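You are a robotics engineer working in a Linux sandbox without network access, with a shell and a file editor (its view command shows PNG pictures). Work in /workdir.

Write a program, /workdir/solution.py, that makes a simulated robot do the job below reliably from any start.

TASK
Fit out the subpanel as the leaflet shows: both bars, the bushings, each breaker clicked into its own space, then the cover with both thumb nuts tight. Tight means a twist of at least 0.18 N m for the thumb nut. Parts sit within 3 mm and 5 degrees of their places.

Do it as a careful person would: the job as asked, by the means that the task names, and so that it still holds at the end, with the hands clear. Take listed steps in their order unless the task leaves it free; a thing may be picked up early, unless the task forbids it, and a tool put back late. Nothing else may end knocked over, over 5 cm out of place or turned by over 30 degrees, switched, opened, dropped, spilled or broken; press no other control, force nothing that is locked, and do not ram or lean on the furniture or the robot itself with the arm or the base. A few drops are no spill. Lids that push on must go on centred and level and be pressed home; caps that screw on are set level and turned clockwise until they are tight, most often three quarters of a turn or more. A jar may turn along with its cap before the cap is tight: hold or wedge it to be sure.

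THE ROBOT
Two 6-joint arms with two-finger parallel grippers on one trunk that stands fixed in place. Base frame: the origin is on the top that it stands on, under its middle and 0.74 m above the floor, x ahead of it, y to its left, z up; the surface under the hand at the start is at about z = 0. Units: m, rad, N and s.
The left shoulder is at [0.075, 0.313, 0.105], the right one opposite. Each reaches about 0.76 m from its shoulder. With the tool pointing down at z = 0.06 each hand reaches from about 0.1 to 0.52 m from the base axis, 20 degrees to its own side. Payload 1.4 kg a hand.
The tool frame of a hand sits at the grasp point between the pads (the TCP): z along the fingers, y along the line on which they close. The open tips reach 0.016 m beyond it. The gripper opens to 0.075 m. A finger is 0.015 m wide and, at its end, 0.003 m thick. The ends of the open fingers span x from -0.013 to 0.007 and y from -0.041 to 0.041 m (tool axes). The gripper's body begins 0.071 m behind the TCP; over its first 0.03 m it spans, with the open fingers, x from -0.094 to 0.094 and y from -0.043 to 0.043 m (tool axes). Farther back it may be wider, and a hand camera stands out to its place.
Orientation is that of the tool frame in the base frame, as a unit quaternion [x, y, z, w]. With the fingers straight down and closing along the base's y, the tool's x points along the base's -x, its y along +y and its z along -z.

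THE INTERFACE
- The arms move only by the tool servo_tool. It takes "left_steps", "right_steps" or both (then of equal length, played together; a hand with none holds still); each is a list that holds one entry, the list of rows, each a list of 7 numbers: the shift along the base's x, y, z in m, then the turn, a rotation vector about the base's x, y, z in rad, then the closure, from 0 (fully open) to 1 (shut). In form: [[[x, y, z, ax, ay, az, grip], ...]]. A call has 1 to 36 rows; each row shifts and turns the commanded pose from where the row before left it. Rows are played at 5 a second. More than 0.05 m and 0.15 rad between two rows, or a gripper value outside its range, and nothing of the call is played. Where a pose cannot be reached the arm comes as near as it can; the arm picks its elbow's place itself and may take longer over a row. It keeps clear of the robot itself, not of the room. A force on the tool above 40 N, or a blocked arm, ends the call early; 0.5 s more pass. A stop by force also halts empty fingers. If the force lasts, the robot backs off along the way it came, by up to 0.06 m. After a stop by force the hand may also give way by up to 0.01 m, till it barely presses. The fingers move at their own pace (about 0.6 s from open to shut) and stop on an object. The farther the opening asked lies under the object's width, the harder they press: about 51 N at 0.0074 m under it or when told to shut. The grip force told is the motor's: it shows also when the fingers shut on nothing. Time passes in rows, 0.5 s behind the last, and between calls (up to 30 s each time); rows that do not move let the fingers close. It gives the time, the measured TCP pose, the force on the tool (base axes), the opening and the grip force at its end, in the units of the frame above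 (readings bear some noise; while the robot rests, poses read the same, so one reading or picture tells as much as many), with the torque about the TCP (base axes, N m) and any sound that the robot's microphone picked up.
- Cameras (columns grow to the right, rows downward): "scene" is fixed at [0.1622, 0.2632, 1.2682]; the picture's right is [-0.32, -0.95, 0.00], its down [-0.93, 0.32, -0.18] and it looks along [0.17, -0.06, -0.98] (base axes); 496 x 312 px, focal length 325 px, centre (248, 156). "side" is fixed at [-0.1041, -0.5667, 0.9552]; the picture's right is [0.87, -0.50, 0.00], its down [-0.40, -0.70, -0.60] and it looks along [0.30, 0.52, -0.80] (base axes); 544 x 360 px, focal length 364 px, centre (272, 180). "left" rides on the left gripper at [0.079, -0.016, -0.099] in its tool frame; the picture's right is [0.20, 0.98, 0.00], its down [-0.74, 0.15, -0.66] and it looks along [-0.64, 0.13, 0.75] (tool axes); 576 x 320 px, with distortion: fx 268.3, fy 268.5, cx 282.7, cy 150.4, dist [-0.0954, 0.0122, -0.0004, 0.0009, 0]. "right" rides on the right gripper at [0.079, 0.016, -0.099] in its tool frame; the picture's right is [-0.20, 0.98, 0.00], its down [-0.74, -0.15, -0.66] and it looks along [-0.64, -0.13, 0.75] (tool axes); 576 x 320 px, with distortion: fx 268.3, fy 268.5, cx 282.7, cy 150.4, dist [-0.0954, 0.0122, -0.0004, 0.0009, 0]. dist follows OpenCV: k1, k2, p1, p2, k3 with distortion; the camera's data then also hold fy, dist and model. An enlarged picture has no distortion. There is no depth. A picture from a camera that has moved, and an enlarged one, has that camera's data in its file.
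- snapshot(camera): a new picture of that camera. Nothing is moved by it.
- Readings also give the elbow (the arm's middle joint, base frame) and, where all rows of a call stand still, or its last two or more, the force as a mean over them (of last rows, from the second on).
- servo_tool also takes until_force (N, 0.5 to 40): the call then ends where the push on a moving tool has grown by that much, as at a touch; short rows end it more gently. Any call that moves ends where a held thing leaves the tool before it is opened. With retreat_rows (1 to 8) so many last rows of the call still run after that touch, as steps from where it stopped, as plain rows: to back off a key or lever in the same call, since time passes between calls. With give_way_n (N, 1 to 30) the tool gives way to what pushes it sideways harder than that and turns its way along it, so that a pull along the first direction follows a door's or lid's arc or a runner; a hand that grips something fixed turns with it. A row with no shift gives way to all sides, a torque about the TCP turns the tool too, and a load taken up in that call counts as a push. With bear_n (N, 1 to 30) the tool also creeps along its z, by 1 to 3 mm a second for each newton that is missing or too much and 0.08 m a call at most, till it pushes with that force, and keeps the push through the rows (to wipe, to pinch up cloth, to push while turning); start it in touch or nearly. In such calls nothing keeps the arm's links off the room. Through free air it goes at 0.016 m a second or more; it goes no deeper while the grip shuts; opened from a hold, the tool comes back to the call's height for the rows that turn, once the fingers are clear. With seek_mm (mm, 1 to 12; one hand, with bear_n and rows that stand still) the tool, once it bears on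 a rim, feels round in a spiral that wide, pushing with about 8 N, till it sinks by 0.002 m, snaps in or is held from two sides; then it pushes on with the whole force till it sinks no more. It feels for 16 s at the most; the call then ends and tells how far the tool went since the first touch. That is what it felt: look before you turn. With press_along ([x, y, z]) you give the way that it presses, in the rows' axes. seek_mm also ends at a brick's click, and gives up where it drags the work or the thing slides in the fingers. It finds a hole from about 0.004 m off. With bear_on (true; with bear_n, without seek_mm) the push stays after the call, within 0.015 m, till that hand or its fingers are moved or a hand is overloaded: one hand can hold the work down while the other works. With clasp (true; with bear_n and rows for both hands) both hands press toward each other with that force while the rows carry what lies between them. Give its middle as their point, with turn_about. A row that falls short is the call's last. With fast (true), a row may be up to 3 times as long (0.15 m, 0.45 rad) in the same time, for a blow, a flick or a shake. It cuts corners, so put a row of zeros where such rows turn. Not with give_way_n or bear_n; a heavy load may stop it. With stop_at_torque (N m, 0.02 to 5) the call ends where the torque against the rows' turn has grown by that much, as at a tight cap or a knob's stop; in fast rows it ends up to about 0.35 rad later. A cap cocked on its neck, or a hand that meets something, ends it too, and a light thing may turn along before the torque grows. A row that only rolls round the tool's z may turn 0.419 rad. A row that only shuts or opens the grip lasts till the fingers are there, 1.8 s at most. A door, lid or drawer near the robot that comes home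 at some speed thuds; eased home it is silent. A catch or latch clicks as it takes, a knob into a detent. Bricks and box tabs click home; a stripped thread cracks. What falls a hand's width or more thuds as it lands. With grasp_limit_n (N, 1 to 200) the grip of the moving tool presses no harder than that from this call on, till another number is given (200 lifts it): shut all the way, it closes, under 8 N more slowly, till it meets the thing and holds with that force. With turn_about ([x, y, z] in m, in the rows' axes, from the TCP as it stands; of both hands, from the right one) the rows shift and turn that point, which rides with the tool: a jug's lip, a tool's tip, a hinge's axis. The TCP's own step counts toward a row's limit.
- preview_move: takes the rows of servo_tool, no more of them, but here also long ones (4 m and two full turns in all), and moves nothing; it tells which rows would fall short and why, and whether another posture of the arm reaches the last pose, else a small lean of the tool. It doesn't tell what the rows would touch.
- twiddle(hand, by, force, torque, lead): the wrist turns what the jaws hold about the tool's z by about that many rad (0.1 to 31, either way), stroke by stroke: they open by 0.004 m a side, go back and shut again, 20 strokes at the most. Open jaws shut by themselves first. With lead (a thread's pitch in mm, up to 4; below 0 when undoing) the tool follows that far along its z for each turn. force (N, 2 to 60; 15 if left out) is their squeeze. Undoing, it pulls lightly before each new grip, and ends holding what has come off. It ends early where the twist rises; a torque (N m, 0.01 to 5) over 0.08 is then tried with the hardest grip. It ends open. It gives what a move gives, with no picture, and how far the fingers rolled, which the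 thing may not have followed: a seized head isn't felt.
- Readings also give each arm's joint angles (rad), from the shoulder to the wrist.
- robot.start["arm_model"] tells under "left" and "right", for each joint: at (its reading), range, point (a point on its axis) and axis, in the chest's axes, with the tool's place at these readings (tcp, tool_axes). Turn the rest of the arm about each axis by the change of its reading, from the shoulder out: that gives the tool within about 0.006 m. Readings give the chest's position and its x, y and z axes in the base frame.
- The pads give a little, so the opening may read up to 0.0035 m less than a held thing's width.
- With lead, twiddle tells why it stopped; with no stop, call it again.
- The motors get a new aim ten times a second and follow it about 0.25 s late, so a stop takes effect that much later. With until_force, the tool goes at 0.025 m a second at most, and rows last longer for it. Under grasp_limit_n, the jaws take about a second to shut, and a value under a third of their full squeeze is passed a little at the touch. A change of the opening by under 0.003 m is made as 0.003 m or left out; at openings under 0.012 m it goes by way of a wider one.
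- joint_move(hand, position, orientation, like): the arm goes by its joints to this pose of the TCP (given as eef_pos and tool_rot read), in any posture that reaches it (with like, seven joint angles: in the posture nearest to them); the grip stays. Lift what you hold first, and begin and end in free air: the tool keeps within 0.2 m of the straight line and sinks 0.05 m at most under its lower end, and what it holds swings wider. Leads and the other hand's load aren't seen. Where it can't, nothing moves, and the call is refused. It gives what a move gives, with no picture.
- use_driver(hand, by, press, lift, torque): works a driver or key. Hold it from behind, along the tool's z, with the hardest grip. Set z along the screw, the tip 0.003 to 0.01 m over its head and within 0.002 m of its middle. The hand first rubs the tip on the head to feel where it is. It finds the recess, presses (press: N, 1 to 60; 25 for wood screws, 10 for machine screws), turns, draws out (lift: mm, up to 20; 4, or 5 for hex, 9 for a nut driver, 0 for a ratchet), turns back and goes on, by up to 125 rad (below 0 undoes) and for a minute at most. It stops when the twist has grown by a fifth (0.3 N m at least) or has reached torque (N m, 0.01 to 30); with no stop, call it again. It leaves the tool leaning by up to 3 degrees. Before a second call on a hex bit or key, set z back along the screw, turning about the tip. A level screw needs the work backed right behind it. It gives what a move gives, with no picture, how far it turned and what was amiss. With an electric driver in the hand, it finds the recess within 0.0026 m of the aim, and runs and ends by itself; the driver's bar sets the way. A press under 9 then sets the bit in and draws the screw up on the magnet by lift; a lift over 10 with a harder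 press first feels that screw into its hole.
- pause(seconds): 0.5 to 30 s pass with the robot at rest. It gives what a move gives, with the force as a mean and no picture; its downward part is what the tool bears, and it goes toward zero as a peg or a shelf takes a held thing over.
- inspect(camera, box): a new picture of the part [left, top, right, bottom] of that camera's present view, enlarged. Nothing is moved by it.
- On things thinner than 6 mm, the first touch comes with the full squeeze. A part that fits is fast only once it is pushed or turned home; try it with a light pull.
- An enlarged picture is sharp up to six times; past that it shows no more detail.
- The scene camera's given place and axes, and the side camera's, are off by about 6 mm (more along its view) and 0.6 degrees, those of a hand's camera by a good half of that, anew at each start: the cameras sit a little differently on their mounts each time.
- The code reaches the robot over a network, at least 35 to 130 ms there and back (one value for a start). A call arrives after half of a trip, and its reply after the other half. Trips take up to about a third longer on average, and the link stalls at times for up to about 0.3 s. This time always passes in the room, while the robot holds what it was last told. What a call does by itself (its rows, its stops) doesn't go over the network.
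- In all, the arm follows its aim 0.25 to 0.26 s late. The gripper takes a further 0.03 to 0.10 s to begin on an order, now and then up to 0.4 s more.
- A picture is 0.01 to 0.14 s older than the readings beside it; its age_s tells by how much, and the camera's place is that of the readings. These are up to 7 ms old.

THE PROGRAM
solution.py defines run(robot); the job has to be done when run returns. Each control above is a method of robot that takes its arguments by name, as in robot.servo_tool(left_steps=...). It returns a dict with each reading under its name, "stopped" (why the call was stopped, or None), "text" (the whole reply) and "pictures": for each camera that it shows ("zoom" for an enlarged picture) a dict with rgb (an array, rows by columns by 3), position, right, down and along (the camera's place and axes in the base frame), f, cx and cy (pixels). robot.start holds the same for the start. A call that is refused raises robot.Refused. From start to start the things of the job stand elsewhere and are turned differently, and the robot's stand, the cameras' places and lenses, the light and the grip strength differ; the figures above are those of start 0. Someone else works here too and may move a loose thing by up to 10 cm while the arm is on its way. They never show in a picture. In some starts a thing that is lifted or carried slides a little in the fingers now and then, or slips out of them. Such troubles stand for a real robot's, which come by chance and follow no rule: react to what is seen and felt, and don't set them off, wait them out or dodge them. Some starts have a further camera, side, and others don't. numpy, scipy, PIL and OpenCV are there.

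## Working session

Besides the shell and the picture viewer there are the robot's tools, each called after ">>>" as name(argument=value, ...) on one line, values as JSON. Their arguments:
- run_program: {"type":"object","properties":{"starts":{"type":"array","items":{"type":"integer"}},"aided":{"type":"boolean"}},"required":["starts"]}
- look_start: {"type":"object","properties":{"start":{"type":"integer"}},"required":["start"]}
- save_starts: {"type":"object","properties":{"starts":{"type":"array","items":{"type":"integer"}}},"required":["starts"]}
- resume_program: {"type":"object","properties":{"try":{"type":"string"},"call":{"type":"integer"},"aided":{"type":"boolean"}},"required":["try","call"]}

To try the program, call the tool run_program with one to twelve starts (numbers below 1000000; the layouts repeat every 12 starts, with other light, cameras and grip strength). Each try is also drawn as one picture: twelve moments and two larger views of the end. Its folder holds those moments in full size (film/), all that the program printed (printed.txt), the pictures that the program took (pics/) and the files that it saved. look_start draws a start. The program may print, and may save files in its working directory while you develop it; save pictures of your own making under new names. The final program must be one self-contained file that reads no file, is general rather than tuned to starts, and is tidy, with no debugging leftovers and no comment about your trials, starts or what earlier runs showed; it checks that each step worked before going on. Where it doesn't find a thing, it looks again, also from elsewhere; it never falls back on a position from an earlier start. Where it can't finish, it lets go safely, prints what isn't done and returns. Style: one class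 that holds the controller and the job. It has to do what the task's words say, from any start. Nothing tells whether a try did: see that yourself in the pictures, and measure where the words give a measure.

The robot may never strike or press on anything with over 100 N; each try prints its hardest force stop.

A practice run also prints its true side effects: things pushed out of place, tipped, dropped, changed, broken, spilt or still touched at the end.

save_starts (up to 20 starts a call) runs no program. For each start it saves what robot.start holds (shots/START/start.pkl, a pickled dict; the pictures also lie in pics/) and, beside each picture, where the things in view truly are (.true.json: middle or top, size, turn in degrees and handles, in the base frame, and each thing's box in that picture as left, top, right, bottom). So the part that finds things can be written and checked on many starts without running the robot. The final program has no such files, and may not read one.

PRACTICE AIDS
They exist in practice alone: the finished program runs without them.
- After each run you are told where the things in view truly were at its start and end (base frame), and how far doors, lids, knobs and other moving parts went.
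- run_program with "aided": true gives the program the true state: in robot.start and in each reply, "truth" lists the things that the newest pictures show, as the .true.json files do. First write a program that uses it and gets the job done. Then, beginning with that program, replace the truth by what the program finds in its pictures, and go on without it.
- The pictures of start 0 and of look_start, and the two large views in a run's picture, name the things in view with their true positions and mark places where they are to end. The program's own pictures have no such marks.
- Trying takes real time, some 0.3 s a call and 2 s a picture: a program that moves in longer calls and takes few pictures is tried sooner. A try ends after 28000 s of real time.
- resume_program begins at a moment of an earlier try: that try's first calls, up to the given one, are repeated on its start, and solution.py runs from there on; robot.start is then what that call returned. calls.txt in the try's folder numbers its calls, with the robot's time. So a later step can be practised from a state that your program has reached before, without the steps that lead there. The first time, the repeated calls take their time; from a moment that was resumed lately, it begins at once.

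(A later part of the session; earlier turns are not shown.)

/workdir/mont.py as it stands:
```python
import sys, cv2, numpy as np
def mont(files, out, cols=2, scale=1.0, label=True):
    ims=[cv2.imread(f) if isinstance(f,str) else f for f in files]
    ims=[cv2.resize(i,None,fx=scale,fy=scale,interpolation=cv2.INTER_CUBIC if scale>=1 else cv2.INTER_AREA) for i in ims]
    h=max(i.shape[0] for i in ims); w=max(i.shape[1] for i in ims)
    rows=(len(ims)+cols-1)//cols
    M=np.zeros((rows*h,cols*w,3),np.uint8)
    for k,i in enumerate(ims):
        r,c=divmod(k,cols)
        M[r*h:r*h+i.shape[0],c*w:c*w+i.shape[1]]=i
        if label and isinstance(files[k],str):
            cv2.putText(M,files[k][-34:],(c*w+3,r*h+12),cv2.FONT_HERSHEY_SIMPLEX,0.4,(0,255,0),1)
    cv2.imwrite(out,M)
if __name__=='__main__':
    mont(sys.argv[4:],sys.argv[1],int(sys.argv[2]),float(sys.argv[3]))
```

```bash
mkdir -p /workdir/dev; cd /workdir; cat > dev/lib0.py <<'EOF'
import numpy as np, pickle, time, os, sys, cv2
from scipy.spatial.transform import Rotation as Rot
DOWN=np.diag([-1.,1,-1])
def rv(v): return Rot.from_rotvec(v).as_matrix()
def vr(R): return Rot.from_matrix(R).as_rotvec()
def Rz(a): return rv([0,0,np.radians(a)])
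def Ry(a): return rv([0,np.radians(a),0])
def Rx(a): return rv([np.radians(a),0,0])
class Dev:
    def __init__(s,robot):
        s.r=robot; s.last=robot.start; s.log=[]
        s.cmd={h:[np.array(robot.start[h+'_eef_pos']),Rot.from_quat(robot.start[h+'_tool_rot']).as_matrix()] for h in('left','right')}
        s.grip={h:(0. if robot.start[h+'_finger_gap']>0.07 else 1.) for h in('left','right')}
    def pose(s,h): return np.array(s.last[h+'_eef_pos']),Rot.from_quat(s.last[h+'_tool_rot']).as_matrix()
    def move(s,h,p=None,R=None,grip=None,step=0.03,turn=0.12,hold=1,**kw):
        p0,R0=s.cmd[h]
        p=p0 if p is None else np.array(p,float); R=R0 if R is None else R
        if grip is not None: s.grip[h]=grip
        d=p-p0; w=vr(R@R0.T); n=int(max(1,np.ceil(np.linalg.norm(d)/step),np.ceil(np.linalg.norm(w)/turn)))
        rows=[[*(d/n),*(w/n),s.grip[h]]]*n+[[0,0,0,0,0,0,s.grip[h]]]*hold
        rows=[[float(x) for x in r] for r in rows]
        while rows:
            s.last=s.r.servo_tool(**{h+'_steps':[rows[:36]]},**kw); rows=rows[36:]
            if s.last['stopped']: print('STOP',s.last['stopped']); break
        s.cmd[h]=[p,R]
        q,Q=s.pose(h)
        print(h,'at',q.round(4),'err',((q-p)*1000).round(1),np.degrees(vr(Q@R.T)).round(1),'F',s.last[h+'_wrist_force'],'gap',s.last[h+'_finger_gap'],'q',s.last[h+'_joint angles'])
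        if np.linalg.norm(q-p)>0.008: print(s.last['text'][-500:])
        return s.last
    def pic(s,cam,box=None,tag=''):
        r=s.r.snapshot(camera=cam) if box is None else s.r.inspect(camera=cam,box=[float(b) for b in box])
        p=list(r['pictures'].values())[0]
        s.log.append(dict(cam=cam,box=box,tag=tag,pic=p,last={k:v for k,v in s.last.items() if k not in('pictures','text')},truth=r.get('truth')))
        return p
    def look(s,cam,pt,size,tag=''):
        """zoom on a point; size in metres across"""
        if cam in('scene','side'): c=s.r.start['pictures'][cam]
        else: c=s.pic(cam,tag='full')
        d=np.array(pt)-c['position']; z=d@c['along']; u=c['cx']+c['f']*(d@c['right'])/z; v=c['cy']+c['f']*(d@c['down'])/z
        H,W=c['rgb'].shape[:2]; w=size*c['f']/z/2; hh=w*H/W
        return s.pic(cam,[max(0,u-w),max(0,v-hh),min(W,u+w),min(H,v+hh)],tag)
    def save(s): pickle.dump(s.log,open('log.pkl','wb'))
EOF
cat > solution.py <<'EOF'
import sys; sys.path.insert(0,'/workdir/dev')
from lib0 import *
def run(robot):
    d=Dev(robot); h='right'
    d.move(h,[0.2,-0.5,0.15],Rz(0)@DOWN)
    for p,yaw,tilt,roll in [([0.25,-0.29,0.15],0,0,0),([0.22,-0.29,0.13],0,0,0),([0.3,-0.29,0.12],0,0,0),([0.28,-0.2,0.14],0,0,0),([0.28,-0.38,0.14],0,0,0),
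        ([0.28,-0.38,0.14],45,0,0),([0.27,-0.36,0.14],90,0,0),([0.27,-0.30,0.16],90,15,0),([0.27,-0.28,0.18],90,30,0),([0.3,-0.3,0.15],0,0,0),([0.28,-0.22,0.14],-45,0,0),([0.27,-0.22,0.14],-90,0,0),([0.27,-0.28,0.18],-90,30,0),
        ([0.3,-0.26,0.12],-110,0,0),([0.3,-0.3,0.13],0,-15,0),([0.25,-0.3,0.14],0,0,25),([0.25,-0.3,0.14],0,0,-25)]:
        d.move(h,p,Rz(yaw)@Ry(tilt)@Rx(roll)@DOWN); d.pic(h,[0,0,576,320],'box')
    d.move(h,[0.1,-0.6,0.15],Rz(-60)@DOWN)
    for c in('scene','side'):
        d.look(c,[0.26,-0.29,0.03],0.5,'box')
        for y in(-0.2,-0.38): d.look(c,[0.26,y,0.03],0.3,'box')
        d.look(c,[0.285,0.045,0.03],0.45,'cover')
    d.save()
EOF
```

```text
(no output)
```

>>> run_program(starts=[2,14], aided=true)

```text
start 2: the program ran to its end; ended at 43 s after 44 calls; force stops 0; side effects: none; picture: runs/004_start2/film.png
truly, at the start (base frame, m): neutral bar middle [0.574, -0.076, 0.008], turned 90.0 degrees; ground bar middle [0.454, -0.141, 0.008], turned 82.0 degrees; cable bushing middle [0.433, -0.017, 0.013], turned 13.0 degrees; cable bushing middle [0.461, 0.051, 0.013], turned 51.0 degrees; cable bushing middle [0.411, -0.304, 0.013], turned 63.0 degrees; subpanel cover middle [0.285, 0.045, 0.023], turned -90.0 degrees; orange double breaker middle [0.44, -0.727, 0.025], turned 85.0 degrees; yellow breaker middle [0.254, -0.728, 0.012], turned -168.0 degrees; white breaker middle [0.156, -0.631, 0.012], turned -7.0 degrees; blue breaker middle [0.088, -0.795, 0.012], turned 29.0 degrees; yellow breaker middle [0.421, -0.581, 0.012], turned 178.0 degrees; yellow breaker middle [0.417, -0.447, 0.012], turned 137.0 degrees; white breaker middle [0.316, -0.561, 0.012], turned -104.0 degrees; thumb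 nut middle [0.202, -0.523, 0.008], turned 73.0 degrees; thumb nut middle [0.311, -0.484, 0.008], turned -76.0 degrees
truly, at the end (base frame, m): neutral bar middle [0.574, -0.076, 0.008], turned 90.0 degrees; ground bar middle [0.454, -0.141, 0.008], turned 82.0 degrees; cable bushing middle [0.433, -0.017, 0.013], turned 13.0 degrees; cable bushing middle [0.461, 0.051, 0.013], turned 51.0 degrees; cable bushing middle [0.411, -0.304, 0.013], turned 63.0 degrees; subpanel cover middle [0.285, 0.045, 0.023], turned -90.0 degrees; orange double breaker middle [0.44, -0.727, 0.025], turned 85.0 degrees; yellow breaker middle [0.254, -0.728, 0.012], turned -168.0 degrees; white breaker middle [0.156, -0.631, 0.012], turned -7.0 degrees; blue breaker middle [0.088, -0.795, 0.012], turned 29.0 degrees; yellow breaker middle [0.421, -0.581, 0.012], turned 178.0 degrees; yellow breaker middle [0.417, -0.447, 0.012], turned 137.0 degrees; white breaker middle [0.316, -0.561, 0.012], turned -104.0 degrees; thumb nut middle [0.311, -0.484, 0.008], turned -76.0 degrees
3, 0.892, 1.552, -0.054]
908, 0.3, 0.3449]
right_eef_pos: [0.2981, -0.314, 0.115]
right_tool_rot: [0.002, 0.976, -0.003, 0.218]
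right_wrist_force: [-1.0, 0.8, -1.3]
right_ft_torque: [0.01, -0.01, -0.01]
right_finger_gap: 0.075
right_grip_force: 0.0
right_joint angles: [-0.063, -0.374, 0.0, 2.183, 0.892, 1.552, -0.054]
right_elbow: [-0.016, -0.2951, 0.351]
right joints allow a turn about the tool's z of: [2.269, -2.094]
chest position: [-0.0001, -0.0, 0.105]
chest axes: [[1.0, 0.0, 0.0], [0.0, 1.0, 0.0], [0.0, 0.0, 1.0]]
right at [ 0.2498 -0.3152  0.1252] err [ -0.2 -15.2 -14.8] [-0.7 -9.3 -4.6] F [0.9, -0.7, 1.1] gap 0.075 q [-0.4, -0.199, 0.0, 2.044, 1.288, 1.112, -0.354]
.1908, 0.3, 0.3449]
right_eef_pos: [0.2498, -0.3152, 0.1252]
right_tool_rot: [0.022, 0.974, 0.21, 0.088]
right_wrist_force: [0.9, -0.7, 1.1]
right_ft_torque: [-0.01, 0.01, -0.03]
right_finger_gap: 0.075
right_grip_force: 0.0
right_joint angles: [-0.4, -0.199, 0.0, 2.044, 1.288, 1.112, -0.354]
right_elbow: [0.0299, -0.2869, 0.3639]
right joints allow a turn about the tool's z of: [2.618, -1.745]
chest position: [-0.0001, -0.0, 0.105]
chest axes: [[1.0, 0.0, 0.0], [0.0, 1.0, 0.0], [0.0, 0.0, 1.0]]
right at [ 0.2502 -0.313   0.1261] err [  0.2 -13.  -13.9] [  0.2 -10.    4.7] F [0.0, 0.6, -0.1] gap 0.075 q [0.284, -0.26, 0.0, 2.089, 1.236, 2.035, 0.223]
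w: [0.1908, 0.3, 0.3449]
right_eef_pos: [0.2502, -0.313, 0.1261]
right_tool_rot: [-0.021, 0.972, -0.214, 0.094]
right_wrist_force: [0.0, 0.6, -0.1]
right_ft_torque: [0.01, 0.01, -0.01]
right_finger_gap: 0.075
right_grip_force: 0.0
right_joint angles: [0.284, -0.26, 0.0, 2.089, 1.236, 2.035, 0.223]
right_elbow: [0.014, -0.313, 0.36]
right joints allow a turn about the tool's z of: [1.92, -2.443]
chest position: [-0.0001, -0.0, 0.105]
chest axes: [[1.0, 0.0, 0.0], [0.0, 1.0, 0.0], [0.0, 0.0, 1.0]]
right at [ 0.097  -0.6154  0.1354] err [ -3.  -15.4 -14.6] [-9.5 -4.7  0.1] F [-0.7, 2.3, -1.3] gap 0.075 q [-1.433, 0.166, 0.0, 1.587, 1.213, 1.51, -0.384]
0.299, 0.345]
right_eef_pos: [0.097, -0.6154, 0.1354]
right_tool_rot: [0.497, 0.863, -0.051, 0.077]
right_wrist_force: [-0.7, 2.3, -1.3]
right_ft_torque: [-0.03, 0.03, 0.03]
right_finger_gap: 0.075
right_grip_force: 0.0
right_joint angles: [-1.433, 0.166, 0.0, 1.587, 1.213, 1.51, -0.384]
right_elbow: [0.069, -0.3631, 0.365]
right joints allow a turn about the tool's z of: [2.618, -1.745]
chest position: [-0.0001, -0.0, 0.105]
chest axes: [[1.0, -0.0001, 0.0], [0.0001, 1.0, 0.0], [0.0, 0.0, 1.0]]

start 14: the program ran to its end; ended at 42 s after 44 calls; force stops 0; side effects: none; picture: runs/004_start14/film.png
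truly, at the start (base frame, m): neutral bar middle [0.574, -0.076, 0.008], turned 90.0 degrees; ground bar middle [0.454, -0.141, 0.008], turned 82.0 degrees; cable bushing middle [0.433, -0.017, 0.013], turned 13.0 degrees; cable bushing middle [0.461, 0.051, 0.013], turned 51.0 degrees; cable bushing middle [0.411, -0.304, 0.013], turned 63.0 degrees; subpanel cover middle [0.285, 0.045, 0.023], turned -90.0 degrees; orange double breaker middle [0.44, -0.727, 0.025], turned 85.0 degrees; yellow breaker middle [0.254, -0.728, 0.012], turned -168.0 degrees; white breaker middle [0.156, -0.631, 0.012], turned -7.0 degrees; blue breaker middle [0.088, -0.795, 0.012], turned 29.0 degrees; yellow breaker middle [0.421, -0.581, 0.012], turned 178.0 degrees; yellow breaker middle [0.417, -0.447, 0.012], turned 137.0 degrees; white breaker middle [0.316, -0.561, 0.012], turned -104.0 degrees; thumb nut middle [0.202, -0.523, 0.008], turned 73.0 degrees; thumb nut middle [0.311, -0.484, 0.008], turned -76.0 degrees
truly, at the end (base frame, m): neutral bar middle [0.574, -0.076, 0.008], turned 90.0 degrees; ground bar middle [0.454, -0.141, 0.008], turned 82.0 degrees; cable bushing middle [0.433, -0.017, 0.013], turned 13.0 degrees; cable bushing middle [0.461, 0.051, 0.013], turned 51.0 degrees; cable bushing middle [0.411, -0.304, 0.013], turned 63.0 degrees; subpanel cover middle [0.285, 0.045, 0.023], turned -90.0 degrees; orange double breaker middle [0.44, -0.727, 0.025], turned 85.0 degrees; yellow breaker middle [0.254, -0.728, 0.012], turned -168.0 degrees; white breaker middle [0.156, -0.631, 0.012], turned -7.0 degrees; blue breaker middle [0.088, -0.795, 0.012], turned 29.0 degrees; yellow breaker middle [0.421, -0.581, 0.012], turned 178.0 degrees; yellow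 breaker middle [0.417, -0.447, 0.012], turned 137.0 degrees; white breaker middle [0.316, -0.561, 0.012], turned -104.0 degrees; thumb nut middle [0.202, -0.523, 0.008], turned 73.0 degrees; thumb nut middle [0.311, -0.484, 0.008], turned -76.0 degrees
8, 0.89, 1.552, -0.056]
09, 0.2989, 0.344]
right_eef_pos: [0.2993, -0.3143, 0.1155]
right_tool_rot: [0.002, 0.976, -0.004, 0.218]
right_wrist_force: [1.7, 0.4, 0.6]
right_ft_torque: [0.0, 0.01, -0.01]
right_finger_gap: 0.075
right_grip_force: 0.0
right_joint angles: [-0.063, -0.368, 0.0, 2.18, 0.89, 1.552, -0.056]
right_elbow: [-0.0151, -0.295, 0.3512]
right joints allow a turn about the tool's z of: [2.269, -2.094]
chest position: [0.0001, -0.0001, 0.105]
chest axes: [[1.0, 0.0, 0.0], [0.0, 1.0, 0.0], [0.0, 0.0, 1.0]]
right at [ 0.2497 -0.3146  0.125 ] err [ -0.3 -14.6 -15. ] [-0.6 -9.6 -4.8] F [-1.3, 0.2, -0.2] gap 0.075 q [-0.401, -0.206, 0.0, 2.049, 1.283, 1.11, -0.349]
909, 0.2989, 0.344]
right_eef_pos: [0.2497, -0.3146, 0.125]
right_tool_rot: [0.023, 0.973, 0.21, 0.091]
right_wrist_force: [-1.3, 0.2, -0.2]
right_ft_torque: [-0.06, 0.04, 0.01]
right_finger_gap: 0.075
right_grip_force: 0.0
right_joint angles: [-0.401, -0.206, 0.0, 2.049, 1.283, 1.11, -0.349]
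right_elbow: [0.029, -0.2868, 0.364]
right joints allow a turn about the tool's z of: [2.618, -1.745]
chest position: [0.0001, -0.0001, 0.105]
chest axes: [[1.0, 0.0, 0.0], [0.0, 1.0, 0.0], [0.0, 0.0, 1.0]]
right at [ 0.2506 -0.3124  0.1254] err [  0.6 -12.4 -14.6] [ 0.4 -9.7  4.6] F [-0.3, -0.4, 1.4] gap 0.075 q [0.284, -0.255, 0.0, 2.087, 1.236, 2.032, 0.222]
 0.2989, 0.344]
right_eef_pos: [0.2506, -0.3124, 0.1254]
right_tool_rot: [-0.021, 0.973, -0.212, 0.091]
right_wrist_force: [-0.3, -0.4, 1.4]
right_ft_torque: [0.01, -0.01, -0.03]
right_finger_gap: 0.075
right_grip_force: 0.0
right_joint angles: [0.284, -0.255, 0.0, 2.087, 1.236, 2.032, 0.222]
right_elbow: [0.015, -0.3129, 0.3609]
right joints allow a turn about the tool's z of: [1.92, -2.443]
chest position: [0.0001, -0.0001, 0.105]
chest axes: [[1.0, 0.0, 0.0], [0.0, 1.0, 0.0], [0.0, 0.0, 1.0]]
right at [ 0.0971 -0.6126  0.133 ] err [ -2.9 -12.6 -17. ] [-9.2 -4.6  0.1] F [0.2, -1.7, 0.8] gap 0.075 q [-1.431, 0.159, 0.0, 1.606, 1.206, 1.511, -0.382]
9, 0.2989, 0.344]
right_eef_pos: [0.0971, -0.6126, 0.133]
right_tool_rot: [0.497, 0.863, -0.049, 0.075]
right_wrist_force: [0.2, -1.7, 0.8]
right_ft_torque: [0.05, 0.04, 0.01]
right_finger_gap: 0.075
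right_grip_force: 0.0
right_joint angles: [-1.431, 0.159, 0.0, 1.606, 1.206, 1.511, -0.382]
right_elbow: [0.0689, -0.3609, 0.3662]
right joints allow a turn about the tool's z of: [2.618, -1.745]
chest position: [0.0001, -0.0001, 0.105]
chest axes: [[1.0, 0.0, 0.0], [0.0, 1.0, 0.0], [0.0, 0.0, 1.0]]
```

```bash
cd /workdir; ls -la --time-style=full-iso runs/00[45]*/solution.py runs/00[45]*/log.pkl; cat runs/004*/printed.txt; python3 mont.py v/a.png 3 1.1 $(ls runs/004*/pics/*zoom.png | head -17)
```

```text
-rw-r--r-- 1 agent agent 13737467 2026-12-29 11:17:23.167838583 +0000 runs/004_start14/log.pkl
-rw-r--r-- 1 agent agent      979 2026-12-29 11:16:51.229426449 +0000 runs/004_start14/solution.py
-rw-r--r-- 1 agent agent 13737467 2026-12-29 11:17:23.827838614 +0000 runs/004_start2/log.pkl
-rw-r--r-- 1 agent agent      979 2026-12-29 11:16:51.134206707 +0000 runs/004_start2/solution.py
right at [ 0.1994 -0.4995  0.1496] err [-0.6  0.5 -0.4] [-0.1 -0.2  0.3] F [1.1, -1.2, 1.0] gap 0.075 q [-0.829, -0.005, 0.0, 1.731, 1.412, 1.569, -0.836]
right at [ 0.2484 -0.2871  0.1505] err [-1.6  2.9  0.5] [0.5 0.  0.5] F [-1.1, 0.1, -1.1] gap 0.075 q [0.052, -0.145, 0.0, 1.861, 1.428, 1.564, 0.044]
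right at [ 0.2196 -0.2877  0.1303] err [-0.4  2.3  0.3] [0.5 0.  0.5] F [0.9, -0.5, 0.5] gap 0.075 q [0.056, -0.262, 0.0, 2.03, 1.372, 1.564, 0.051]
right at [ 0.2984 -0.286   0.12  ] err [-1.6  4.   0. ] [ 0.3  0.1 -0.2] F [-2.2, 0.0, -1.7] gap 0.075 q [0.045, 0.042, 0.0, 1.805, 1.299, 1.564, 0.047]
right at [ 0.2795 -0.1971  0.1396] err [-0.5  2.9 -0.4] [ 0.5 -0.2  0.5] F [-0.7, -0.5, -1.3] gap 0.075 q [0.37, 0.037, 0.0, 1.731, 1.368, 1.564, 0.363]
right at [ 0.2793 -0.3793  0.1406] err [-0.7  0.7  0.6] [-0.2 -0.2 -0.2] F [-2.0, 0.2, -1.1] gap 0.075 q [-0.291, 0.007, 0.0, 1.756, 1.374, 1.573, -0.288]
right at [ 0.2801 -0.3786  0.1398] err [ 0.1  1.4 -0.2] [-0.2 -0.1 -0.2] F [1.1, -1.1, 0.7] gap 0.075 q [-0.187, -0.063, 0.0, 1.829, 1.374, 1.573, -0.969]
right at [ 0.2704 -0.3589  0.1402] err [0.4 1.1 0.2] [-0.1 -0.1 -0.3] F [1.4, -0.6, 0.8] gap 0.075 q [-0.07, -0.232, 0.0, 1.97, 1.401, 1.571, -1.632]
right at [ 0.2699 -0.2979  0.1598] err [-0.1  2.1 -0.2] [ 0.4 -0.3  0.4] F [-1.7, -2.1, -0.7] gap 0.075 q [0.393, -0.148, 0.0, 1.89, 1.492, 1.808, -1.175]
right at [ 0.271  -0.2924  0.164 ] err [  1.  -12.4 -16. ] [11.   0.1  0.2] F [-1.0, -0.9, -0.7] gap 0.075 q [0.457, -0.099, 0.0, 1.862, 1.529, 1.869, -1.094]
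t_torque: [0.04, 0.01, -0.01]
right_finger_gap: 0.075
right_grip_force: 0.0
right_joint angles: [0.457, -0.099, 0.0, 1.862, 1.529, 1.869, -1.094]
right_elbow: [0.0541, -0.303, 0.3679]
right hand out of reach, approached as far as the arm can: row 2 (row 2: joint 4 at its end (1 is at the shoulder); short by 0.009 m and 0.07 rad)
right joints allow a turn about the tool's z of: [2.793, -0.175]
chest position: [0.0001, -0.0001, 0.105]
chest axes: [[1.0, 0.0, 0.0], [0.0, 1.0, 0.0], [0.0, 0.0, 1.0]]
right at [ 0.2989 -0.3133  0.1345] err [ -1.1 -13.3 -15.5] [ -0.5 -10.1   0.2] F [1.4, -0.3, -0.1] gap 0.075 q [-0.047, -0.119, 0.0, 1.883, 1.201, 1.569, -0.051]
2992, 0.3441]
right_eef_pos: [0.2989, -0.3133, 0.1345]
right_tool_rot: [-0.002, 0.996, -0.004, 0.088]
right_wrist_force: [1.4, -0.3, -0.1]
right_ft_torque: [-0.02, 0.04, 0.01]
right_finger_gap: 0.075
right_grip_force: 0.0
right_joint angles: [-0.047, -0.119, 0.0, 1.883, 1.201, 1.569, -0.051]
right_elbow: [0.0491, -0.299, 0.3669]
right joints allow a turn about the tool's z of: [2.269, -2.094]
chest position: [0.0001, -0.0001, 0.105]
chest axes: [[1.0, 0.0, 0.0], [0.0, 1.0, 0.0], [0.0, 0.0, 1.0]]
right at [ 0.2801 -0.232   0.1245] err [  0.1 -12.  -15.5] [-7.2 -7.5  0.4] F [1.6, 0.3, 0.8] gap 0.075 q [0.25, -0.161, 0.0, 1.957, 1.251, 1.724, 1.021]
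 [0.191, 0.2992, 0.3441]
right_eef_pos: [0.2801, -0.232, 0.1245]
right_tool_rot: [0.378, 0.922, -0.033, 0.084]
right_wrist_force: [1.6, 0.3, 0.8]
right_ft_torque: [0.0, 0.0, 0.05]
right_finger_gap: 0.075
right_grip_force: 0.1
right_joint angles: [0.25, -0.161, 0.0, 1.957, 1.251, 1.724, 1.021]
right_elbow: [0.038, -0.305, 0.3659]
right joints allow a turn about the tool's z of: [0.873, -3.316]
chest position: [0.0001, -0.0001, 0.105]
chest axes: [[1.0, 0.0, 0.0], [0.0, 1.0, 0.0], [0.0, 0.0, 1.0]]
right at [ 0.27   -0.2333  0.1252] err [  0.  -13.3 -14.8] [-10.4   0.2   0.1] F [1.8, 0.0, 0.1] gap 0.075 q [0.25, -0.197, 0.0, 1.983, 1.403, 1.747, 1.824]
[0.1909, 0.299, 0.3452]
right_eef_pos: [0.27, -0.2333, 0.1252]
right_tool_rot: [0.704, 0.705, -0.065, 0.063]
right_wrist_force: [1.8, 0.0, 0.1]
right_ft_torque: [0.03, 0.01, 0.02]
right_finger_gap: 0.075
right_grip_force: 0.0
right_joint angles: [0.25, -0.197, 0.0, 1.983, 1.403, 1.747, 1.824]
right_elbow: [0.0288, -0.308, 0.364]
right joints allow a turn about the tool's z of: [0.175, -4.189]
chest position: [0.0001, -0.0001, 0.105]
chest axes: [[1.0, 0.0, 0.0], [0.0, 1.0, 0.0], [0.0, 0.0, 1.0]]
right at [ 0.2709 -0.2942  0.1647] err [  0.9 -14.2 -15.3] [-10.4   0.2  -0. ] F [-1.0, 1.2, -0.9] gap 0.075 q [-0.407, -0.119, 0.0, 1.88, 1.524, 1.262, 1.143]
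 0.2989, 0.344]
right_eef_pos: [0.2709, -0.2942, 0.1647]
right_tool_rot: [0.697, 0.696, 0.119, -0.121]
right_wrist_force: [-1.0, 1.2, -0.9]
right_ft_torque: [-0.05, -0.02, 0.01]
right_finger_gap: 0.075
right_grip_force: 0.0
right_joint angles: [-0.407, -0.119, 0.0, 1.88, 1.524, 1.262, 1.143]
right_elbow: [0.0499, -0.2961, 0.367]
right joints allow a turn about the tool's z of: [0.175, -3.142]
chest position: [0.0001, -0.0001, 0.105]
chest axes: [[1.0, 0.0, 0.0], [0.0, 1.0, 0.0], [0.0, 0.0, 1.0]]
right at [ 0.2989 -0.2714  0.1061] err [ -1.1 -11.4 -13.9] [-9.4  3.8  0.4] F [-0.6, -0.4, 0.6] gap 0.075 q [0.063, -0.113, 0.0, 1.988, 1.344, 1.73, 1.983]
0.1909, 0.2989, 0.344]
right_eef_pos: [0.2989, -0.2714, 0.1061]
right_tool_rot: [0.814, 0.574, -0.074, 0.048]
right_wrist_force: [-0.6, -0.4, 0.6]
right_ft_torque: [0.02, 0.05, 0.0]
right_finger_gap: 0.075
right_grip_force: 0.1
right_joint angles: [0.063, -0.113, 0.0, 1.988, 1.344, 1.73, 1.983]
right_elbow: [0.05, -0.3009, 0.3671]
right joints allow a turn about the tool's z of: [0.0, -4.189]
chest position: [0.0001, -0.0001, 0.105]
chest axes: [[1.0, 0.0, 0.0], [0.0, 1.0, 0.0], [0.0, 0.0, 1.0]]
right at [ 0.2993 -0.3143  0.1155] err [ -0.7 -14.3 -14.5] [ -0.4 -10.2  -0.3] F [1.7, 0.4, 0.6] gap 0.075 q [-0.063, -0.368, 0.0, 2.18, 0.89, 1.552, -0.056]
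09, 0.2989, 0.344]
right_eef_pos: [0.2993, -0.3143, 0.1155]
right_tool_rot: [0.002, 0.976, -0.004, 0.218]
right_wrist_force: [1.7, 0.4, 0.6]
right_ft_torque: [0.0, 0.01, -0.01]
right_finger_gap: 0.075
right_grip_force: 0.0
right_joint angles: [-0.063, -0.368, 0.0, 2.18, 0.89, 1.552, -0.056]
right_elbow: [-0.0151, -0.295, 0.3512]
right joints allow a turn about the tool's z of: [2.269, -2.094]
chest position: [0.0001, -0.0001, 0.105]
chest axes: [[1.0, 0.0, 0.0], [0.0, 1.0, 0.0], [0.0, 0.0, 1.0]]
right at [ 0.2497 -0.3146  0.125 ] err [ -0.3 -14.6 -15. ] [-0.6 -9.6 -4.8] F [-1.3, 0.2, -0.2] gap 0.075 q [-0.401, -0.206, 0.0, 2.049, 1.283, 1.11, -0.349]
909, 0.2989, 0.344]
right_eef_pos: [0.2497, -0.3146, 0.125]
right_tool_rot: [0.023, 0.973, 0.21, 0.091]
right_wrist_force: [-1.3, 0.2, -0.2]
right_ft_torque: [-0.06, 0.04, 0.01]
right_finger_gap: 0.075
right_grip_force: 0.0
right_joint angles: [-0.401, -0.206, 0.0, 2.049, 1.283, 1.11, -0.349]
right_elbow: [0.029, -0.2868, 0.364]
right joints allow a turn about the tool's z of: [2.618, -1.745]
chest position: [0.0001, -0.0001, 0.105]
chest axes: [[1.0, 0.0, 0.0], [0.0, 1.0, 0.0], [0.0, 0.0, 1.0]]
right at [ 0.2506 -0.3124  0.1254] err [  0.6 -12.4 -14.6] [ 0.4 -9.7  4.6] F [-0.3, -0.4, 1.4] gap 0.075 q [0.284, -0.255, 0.0, 2.087, 1.236, 2.032, 0.222]
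 0.2989, 0.344]
right_eef_pos: [0.2506, -0.3124, 0.1254]
right_tool_rot: [-0.021, 0.973, -0.212, 0.091]
right_wrist_force: [-0.3, -0.4, 1.4]
right_ft_torque: [0.01, -0.01, -0.03]
right_finger_gap: 0.075
right_grip_force: 0.0
right_joint angles: [0.284, -0.255, 0.0, 2.087, 1.236, 2.032, 0.222]
right_elbow: [0.015, -0.3129, 0.3609]
right joints allow a turn about the tool's z of: [1.92, -2.443]
chest position: [0.0001, -0.0001, 0.105]
chest axes: [[1.0, 0.0, 0.0], [0.0, 1.0, 0.0], [0.0, 0.0, 1.0]]
right at [ 0.0971 -0.6126  0.133 ] err [ -2.9 -12.6 -17. ] [-9.2 -4.6  0.1] F [0.2, -1.7, 0.8] gap 0.075 q [-1.431, 0.159, 0.0, 1.606, 1.206, 1.511, -0.382]
9, 0.2989, 0.344]
right_eef_pos: [0.0971, -0.6126, 0.133]
right_tool_rot: [0.497, 0.863, -0.049, 0.075]
right_wrist_force: [0.2, -1.7, 0.8]
right_ft_torque: [0.05, 0.04, 0.01]
right_finger_gap: 0.075
right_grip_force: 0.0
right_joint angles: [-1.431, 0.159, 0.0, 1.606, 1.206, 1.511, -0.382]
right_elbow: [0.0689, -0.3609, 0.3662]
right joints allow a turn about the tool's z of: [2.618, -1.745]
chest position: [0.0001, -0.0001, 0.105]
chest axes: [[1.0, 0.0, 0.0], [0.0, 1.0, 0.0], [0.0, 0.0, 1.0]]
right at [ 0.1999 -0.4985  0.1503] err [-0.1  1.5  0.3] [ 0.  -0.3  0.3] F [-0.2, -0.7, 0.1] gap 0.075 q [-0.826, -0.005, 0.0, 1.73, 1.415, 1.567, -0.833]
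right at [ 0.2483 -0.2891  0.1503] err [-1.7  0.9  0.3] [ 0.5 -0.1  0.5] F [-2.2, -0.6, -0.8] gap 0.075 q [0.042, -0.15, 0.0, 1.862, 1.426, 1.562, 0.035]
right at [ 0.2189 -0.289   0.1303] err [-1.1  1.   0.3] [ 0.5 -0.1  0.3] F [0.0, 0.1, 0.9] gap 0.075 q [0.049, -0.265, 0.0, 2.033, 1.372, 1.562, 0.044]
right at [ 0.2979 -0.2884  0.1201] err [-2.1  1.6  0.1] [ 0.5 -0.1 -0.2] F [-1.5, -0.5, -1.2] gap 0.075 q [0.035, 0.037, 0.0, 1.806, 1.297, 1.564, 0.038]
right at [ 0.279  -0.1986  0.1415] err [-1.   1.4  1.5] [ 0.5 -0.3  0.5] F [-0.8, -0.7, -0.8] gap 0.075 q [0.367, 0.03, 0.0, 1.73, 1.374, 1.564, 0.358]
right at [ 0.2801 -0.3793  0.1409] err [0.1 0.7 0.9] [-0.3 -0.2 -0.3] F [-1.5, -0.2, -0.7] gap 0.075 q [-0.29, 0.01, 0.0, 1.751, 1.375, 1.574, -0.284]
right at [ 0.2789 -0.3795  0.1396] err [-1.1  0.5 -0.4] [ 0.1  0.  -0.3] F [-0.2, 0.3, -0.8] gap 0.075 q [-0.192, -0.063, 0.0, 1.831, 1.377, 1.569, -0.974]
right at [ 0.2704 -0.3603  0.1401] err [ 0.4 -0.3  0.1] [ 0.1 -0.4 -0.4] F [1.5, -0.7, 0.9] gap 0.075 q [-0.079, -0.236, 0.0, 1.972, 1.4, 1.569, -1.642]
right at [ 0.2708 -0.2979  0.16  ] err [0.8 2.1 0. ] [ 0.1 -0.2  0.5] F [-0.8, -0.6, -0.8] gap 0.075 q [0.394, -0.143, 0.0, 1.888, 1.492, 1.812, -1.173]
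right at [ 0.2717 -0.2922  0.164 ] err [  1.7 -12.2 -16. ] [10.8 -0.2  0.6] F [-1.3, -0.2, -2.1] gap 0.075 q [0.461, -0.101, 0.0, 1.864, 1.525, 1.873, -1.096]
ght_ft_torque: [0.0, 0.01, 0.02]
right_finger_gap: 0.075
right_grip_force: 0.1
right_joint angles: [0.461, -0.101, 0.0, 1.864, 1.525, 1.873, -1.096]
right_elbow: [0.054, -0.3029, 0.368]
right hand out of reach, approached as far as the arm can: row 2 (row 2: joint 4 at its end (1 is at the shoulder); short by 0.009 m and 0.07 rad)
right joints allow a turn about the tool's z of: [2.793, -0.175]
chest position: [-0.0001, -0.0, 0.105]
chest axes: [[1.0, 0.0, 0.0], [0.0, 1.0, 0.0], [0.0, 0.0, 1.0]]
right at [ 0.2988 -0.3137  0.1348] err [ -1.2 -13.7 -15.2] [ -0.6 -10.2   0.3] F [2.2, -0.5, 1.4] gap 0.075 q [-0.047, -0.122, 0.0, 1.885, 1.201, 1.571, -0.054]
11, 0.3, 0.345]
right_eef_pos: [0.2988, -0.3137, 0.1348]
right_tool_rot: [-0.003, 0.996, -0.005, 0.089]
right_wrist_force: [2.2, -0.5, 1.4]
right_ft_torque: [-0.01, -0.01, 0.01]
right_finger_gap: 0.075
right_grip_force: 0.1
right_joint angles: [-0.047, -0.122, 0.0, 1.885, 1.201, 1.571, -0.054]
right_elbow: [0.048, -0.2991, 0.3669]
right joints allow a turn about the tool's z of: [2.269, -2.094]
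chest position: [-0.0001, -0.0, 0.105]
chest axes: [[1.0, 0.0, 0.0], [0.0, 1.0, 0.0], [0.0, 0.0, 1.0]]
right at [ 0.2808 -0.2332  0.1248] err [  0.8 -13.2 -15.2] [-7.4 -7.3  0.4] F [0.1, 0.0, 1.0] gap 0.075 q [0.244, -0.159, 0.0, 1.951, 1.255, 1.726, 1.018]
w: [0.1911, 0.3, 0.345]
right_eef_pos: [0.2808, -0.2332, 0.1248]
right_tool_rot: [0.378, 0.921, -0.035, 0.083]
right_wrist_force: [0.1, 0.0, 1.0]
right_ft_torque: [0.03, 0.01, 0.02]
right_finger_gap: 0.075
right_grip_force: 0.0
right_joint angles: [0.244, -0.159, 0.0, 1.951, 1.255, 1.726, 1.018]
right_elbow: [0.039, -0.305, 0.366]
right joints allow a turn about the tool's z of: [1.047, -3.316]
chest position: [-0.0001, -0.0, 0.105]
chest axes: [[1.0, 0.0, 0.0], [0.0, 1.0, 0.0], [0.0, 0.0, 1.0]]
right at [ 0.2699 -0.2341  0.1249] err [ -0.1 -14.1 -15.1] [-10.4  -0.    0.4] F [1.9, -0.1, 0.4] gap 0.075 q [0.246, -0.199, 0.0, 1.984, 1.401, 1.747, 1.815]
0.1911, 0.3, 0.345]
right_eef_pos: [0.2699, -0.2341, 0.1249]
right_tool_rot: [0.702, 0.707, -0.064, 0.064]
right_wrist_force: [1.9, -0.1, 0.4]
right_ft_torque: [-0.01, -0.02, 0.04]
right_finger_gap: 0.075
right_grip_force: 0.1
right_joint angles: [0.246, -0.199, 0.0, 1.984, 1.401, 1.747, 1.815]
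right_elbow: [0.029, -0.3079, 0.364]
right joints allow a turn about the tool's z of: [0.175, -4.189]
chest position: [-0.0001, -0.0, 0.105]
chest axes: [[1.0, 0.0, 0.0], [0.0, 1.0, 0.0], [0.0, 0.0, 1.0]]
right at [ 0.268  -0.2937  0.165 ] err [ -2.  -13.7 -15. ] [-10.9  -0.   -0.3] F [-0.5, 1.0, -0.3] gap 0.075 q [-0.408, -0.134, 0.0, 1.888, 1.524, 1.265, 1.145]
912, 0.2989, 0.3451]
right_eef_pos: [0.268, -0.2937, 0.165]
right_tool_rot: [0.699, 0.696, 0.118, -0.117]
right_wrist_force: [-0.5, 1.0, -0.3]
right_ft_torque: [0.0, -0.03, -0.03]
right_finger_gap: 0.075
right_grip_force: 0.2
right_joint angles: [-0.408, -0.134, 0.0, 1.888, 1.524, 1.265, 1.145]
right_elbow: [0.0461, -0.294, 0.367]
right joints allow a turn about the tool's z of: [0.175, -3.142]
chest position: [-0.0001, -0.0, 0.105]
chest axes: [[1.0, 0.0, 0.0], [0.0, 1.0, 0.0], [0.0, 0.0, 1.0]]
right at [ 0.2974 -0.273   0.1051] err [ -2.6 -13.  -14.9] [-9.4  3.8  0.5] F [-1.1, -0.1, -0.5] gap 0.075 q [0.058, -0.12, 0.0, 1.998, 1.34, 1.731, 1.974]
: [0.1908, 0.3, 0.3449]
right_eef_pos: [0.2974, -0.273, 0.1051]
right_tool_rot: [0.814, 0.575, -0.074, 0.048]
right_wrist_force: [-1.1, -0.1, -0.5]
right_ft_torque: [0.03, -0.03, 0.04]
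right_finger_gap: 0.075
right_grip_force: 0.0
right_joint angles: [0.058, -0.12, 0.0, 1.998, 1.34, 1.731, 1.974]
right_elbow: [0.0482, -0.301, 0.367]
right joints allow a turn about the tool's z of: [0.0, -4.189]
chest position: [-0.0001, -0.0, 0.105]
chest axes: [[1.0, 0.0, 0.0], [0.0, 1.0, 0.0], [0.0, 0.0, 1.0]]
right at [ 0.2981 -0.314   0.115 ] err [ -1.9 -14.  -15. ] [ -0.3 -10.2  -0.3] F [-1.0, 0.8, -1.3] gap 0.075 q [-0.063, -0.374, 0.0, 2.183, 0.892, 1.552, -0.054]
908, 0.3, 0.3449]
right_eef_pos: [0.2981, -0.314, 0.115]
right_tool_rot: [0.002, 0.976, -0.003, 0.218]
right_wrist_force: [-1.0, 0.8, -1.3]
right_ft_torque: [0.01, -0.01, -0.01]
right_finger_gap: 0.075
right_grip_force: 0.0
right_joint angles: [-0.063, -0.374, 0.0, 2.183, 0.892, 1.552, -0.054]
right_elbow: [-0.016, -0.2951, 0.351]
right joints allow a turn about the tool's z of: [2.269, -2.094]
chest position: [-0.0001, -0.0, 0.105]
chest axes: [[1.0, 0.0, 0.0], [0.0, 1.0, 0.0], [0.0, 0.0, 1.0]]
right at [ 0.2498 -0.3152  0.1252] err [ -0.2 -15.2 -14.8] [-0.7 -9.3 -4.6] F [0.9, -0.7, 1.1] gap 0.075 q [-0.4, -0.199, 0.0, 2.044, 1.288, 1.112, -0.354]
.1908, 0.3, 0.3449]
right_eef_pos: [0.2498, -0.3152, 0.1252]
right_tool_rot: [0.022, 0.974, 0.21, 0.088]
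right_wrist_force: [0.9, -0.7, 1.1]
right_ft_torque: [-0.01, 0.01, -0.03]
right_finger_gap: 0.075
right_grip_force: 0.0
right_joint angles: [-0.4, -0.199, 0.0, 2.044, 1.288, 1.112, -0.354]
right_elbow: [0.0299, -0.2869, 0.3639]
right joints allow a turn about the tool's z of: [2.618, -1.745]
chest position: [-0.0001, -0.0, 0.105]
chest axes: [[1.0, 0.0, 0.0], [0.0, 1.0, 0.0], [0.0, 0.0, 1.0]]
right at [ 0.2502 -0.313   0.1261] err [  0.2 -13.  -13.9] [  0.2 -10.    4.7] F [0.0, 0.6, -0.1] gap 0.075 q [0.284, -0.26, 0.0, 2.089, 1.236, 2.035, 0.223]
w: [0.1908, 0.3, 0.3449]
right_eef_pos: [0.2502, -0.313, 0.1261]
right_tool_rot: [-0.021, 0.972, -0.214, 0.094]
right_wrist_force: [0.0, 0.6, -0.1]
right_ft_torque: [0.01, 0.01, -0.01]
right_finger_gap: 0.075
right_grip_force: 0.0
right_joint angles: [0.284, -0.26, 0.0, 2.089, 1.236, 2.035, 0.223]
right_elbow: [0.014, -0.313, 0.36]
right joints allow a turn about the tool's z of: [1.92, -2.443]
chest position: [-0.0001, -0.0, 0.105]
chest axes: [[1.0, 0.0, 0.0], [0.0, 1.0, 0.0], [0.0, 0.0, 1.0]]
right at [ 0.097  -0.6154  0.1354] err [ -3.  -15.4 -14.6] [-9.5 -4.7  0.1] F [-0.7, 2.3, -1.3] gap 0.075 q [-1.433, 0.166, 0.0, 1.587, 1.213, 1.51, -0.384]
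0.299, 0.345]
right_eef_pos: [0.097, -0.6154, 0.1354]
right_tool_rot: [0.497, 0.863, -0.051, 0.077]
right_wrist_force: [-0.7, 2.3, -1.3]
right_ft_torque: [-0.03, 0.03, 0.03]
right_finger_gap: 0.075
right_grip_force: 0.0
right_joint angles: [-1.433, 0.166, 0.0, 1.587, 1.213, 1.51, -0.384]
right_elbow: [0.069, -0.3631, 0.365]
right joints allow a turn about the tool's z of: [2.618, -1.745]
chest position: [-0.0001, -0.0, 0.105]
chest axes: [[1.0, -0.0001, 0.0], [0.0001, 1.0, 0.0], [0.0, 0.0, 1.0]]
```

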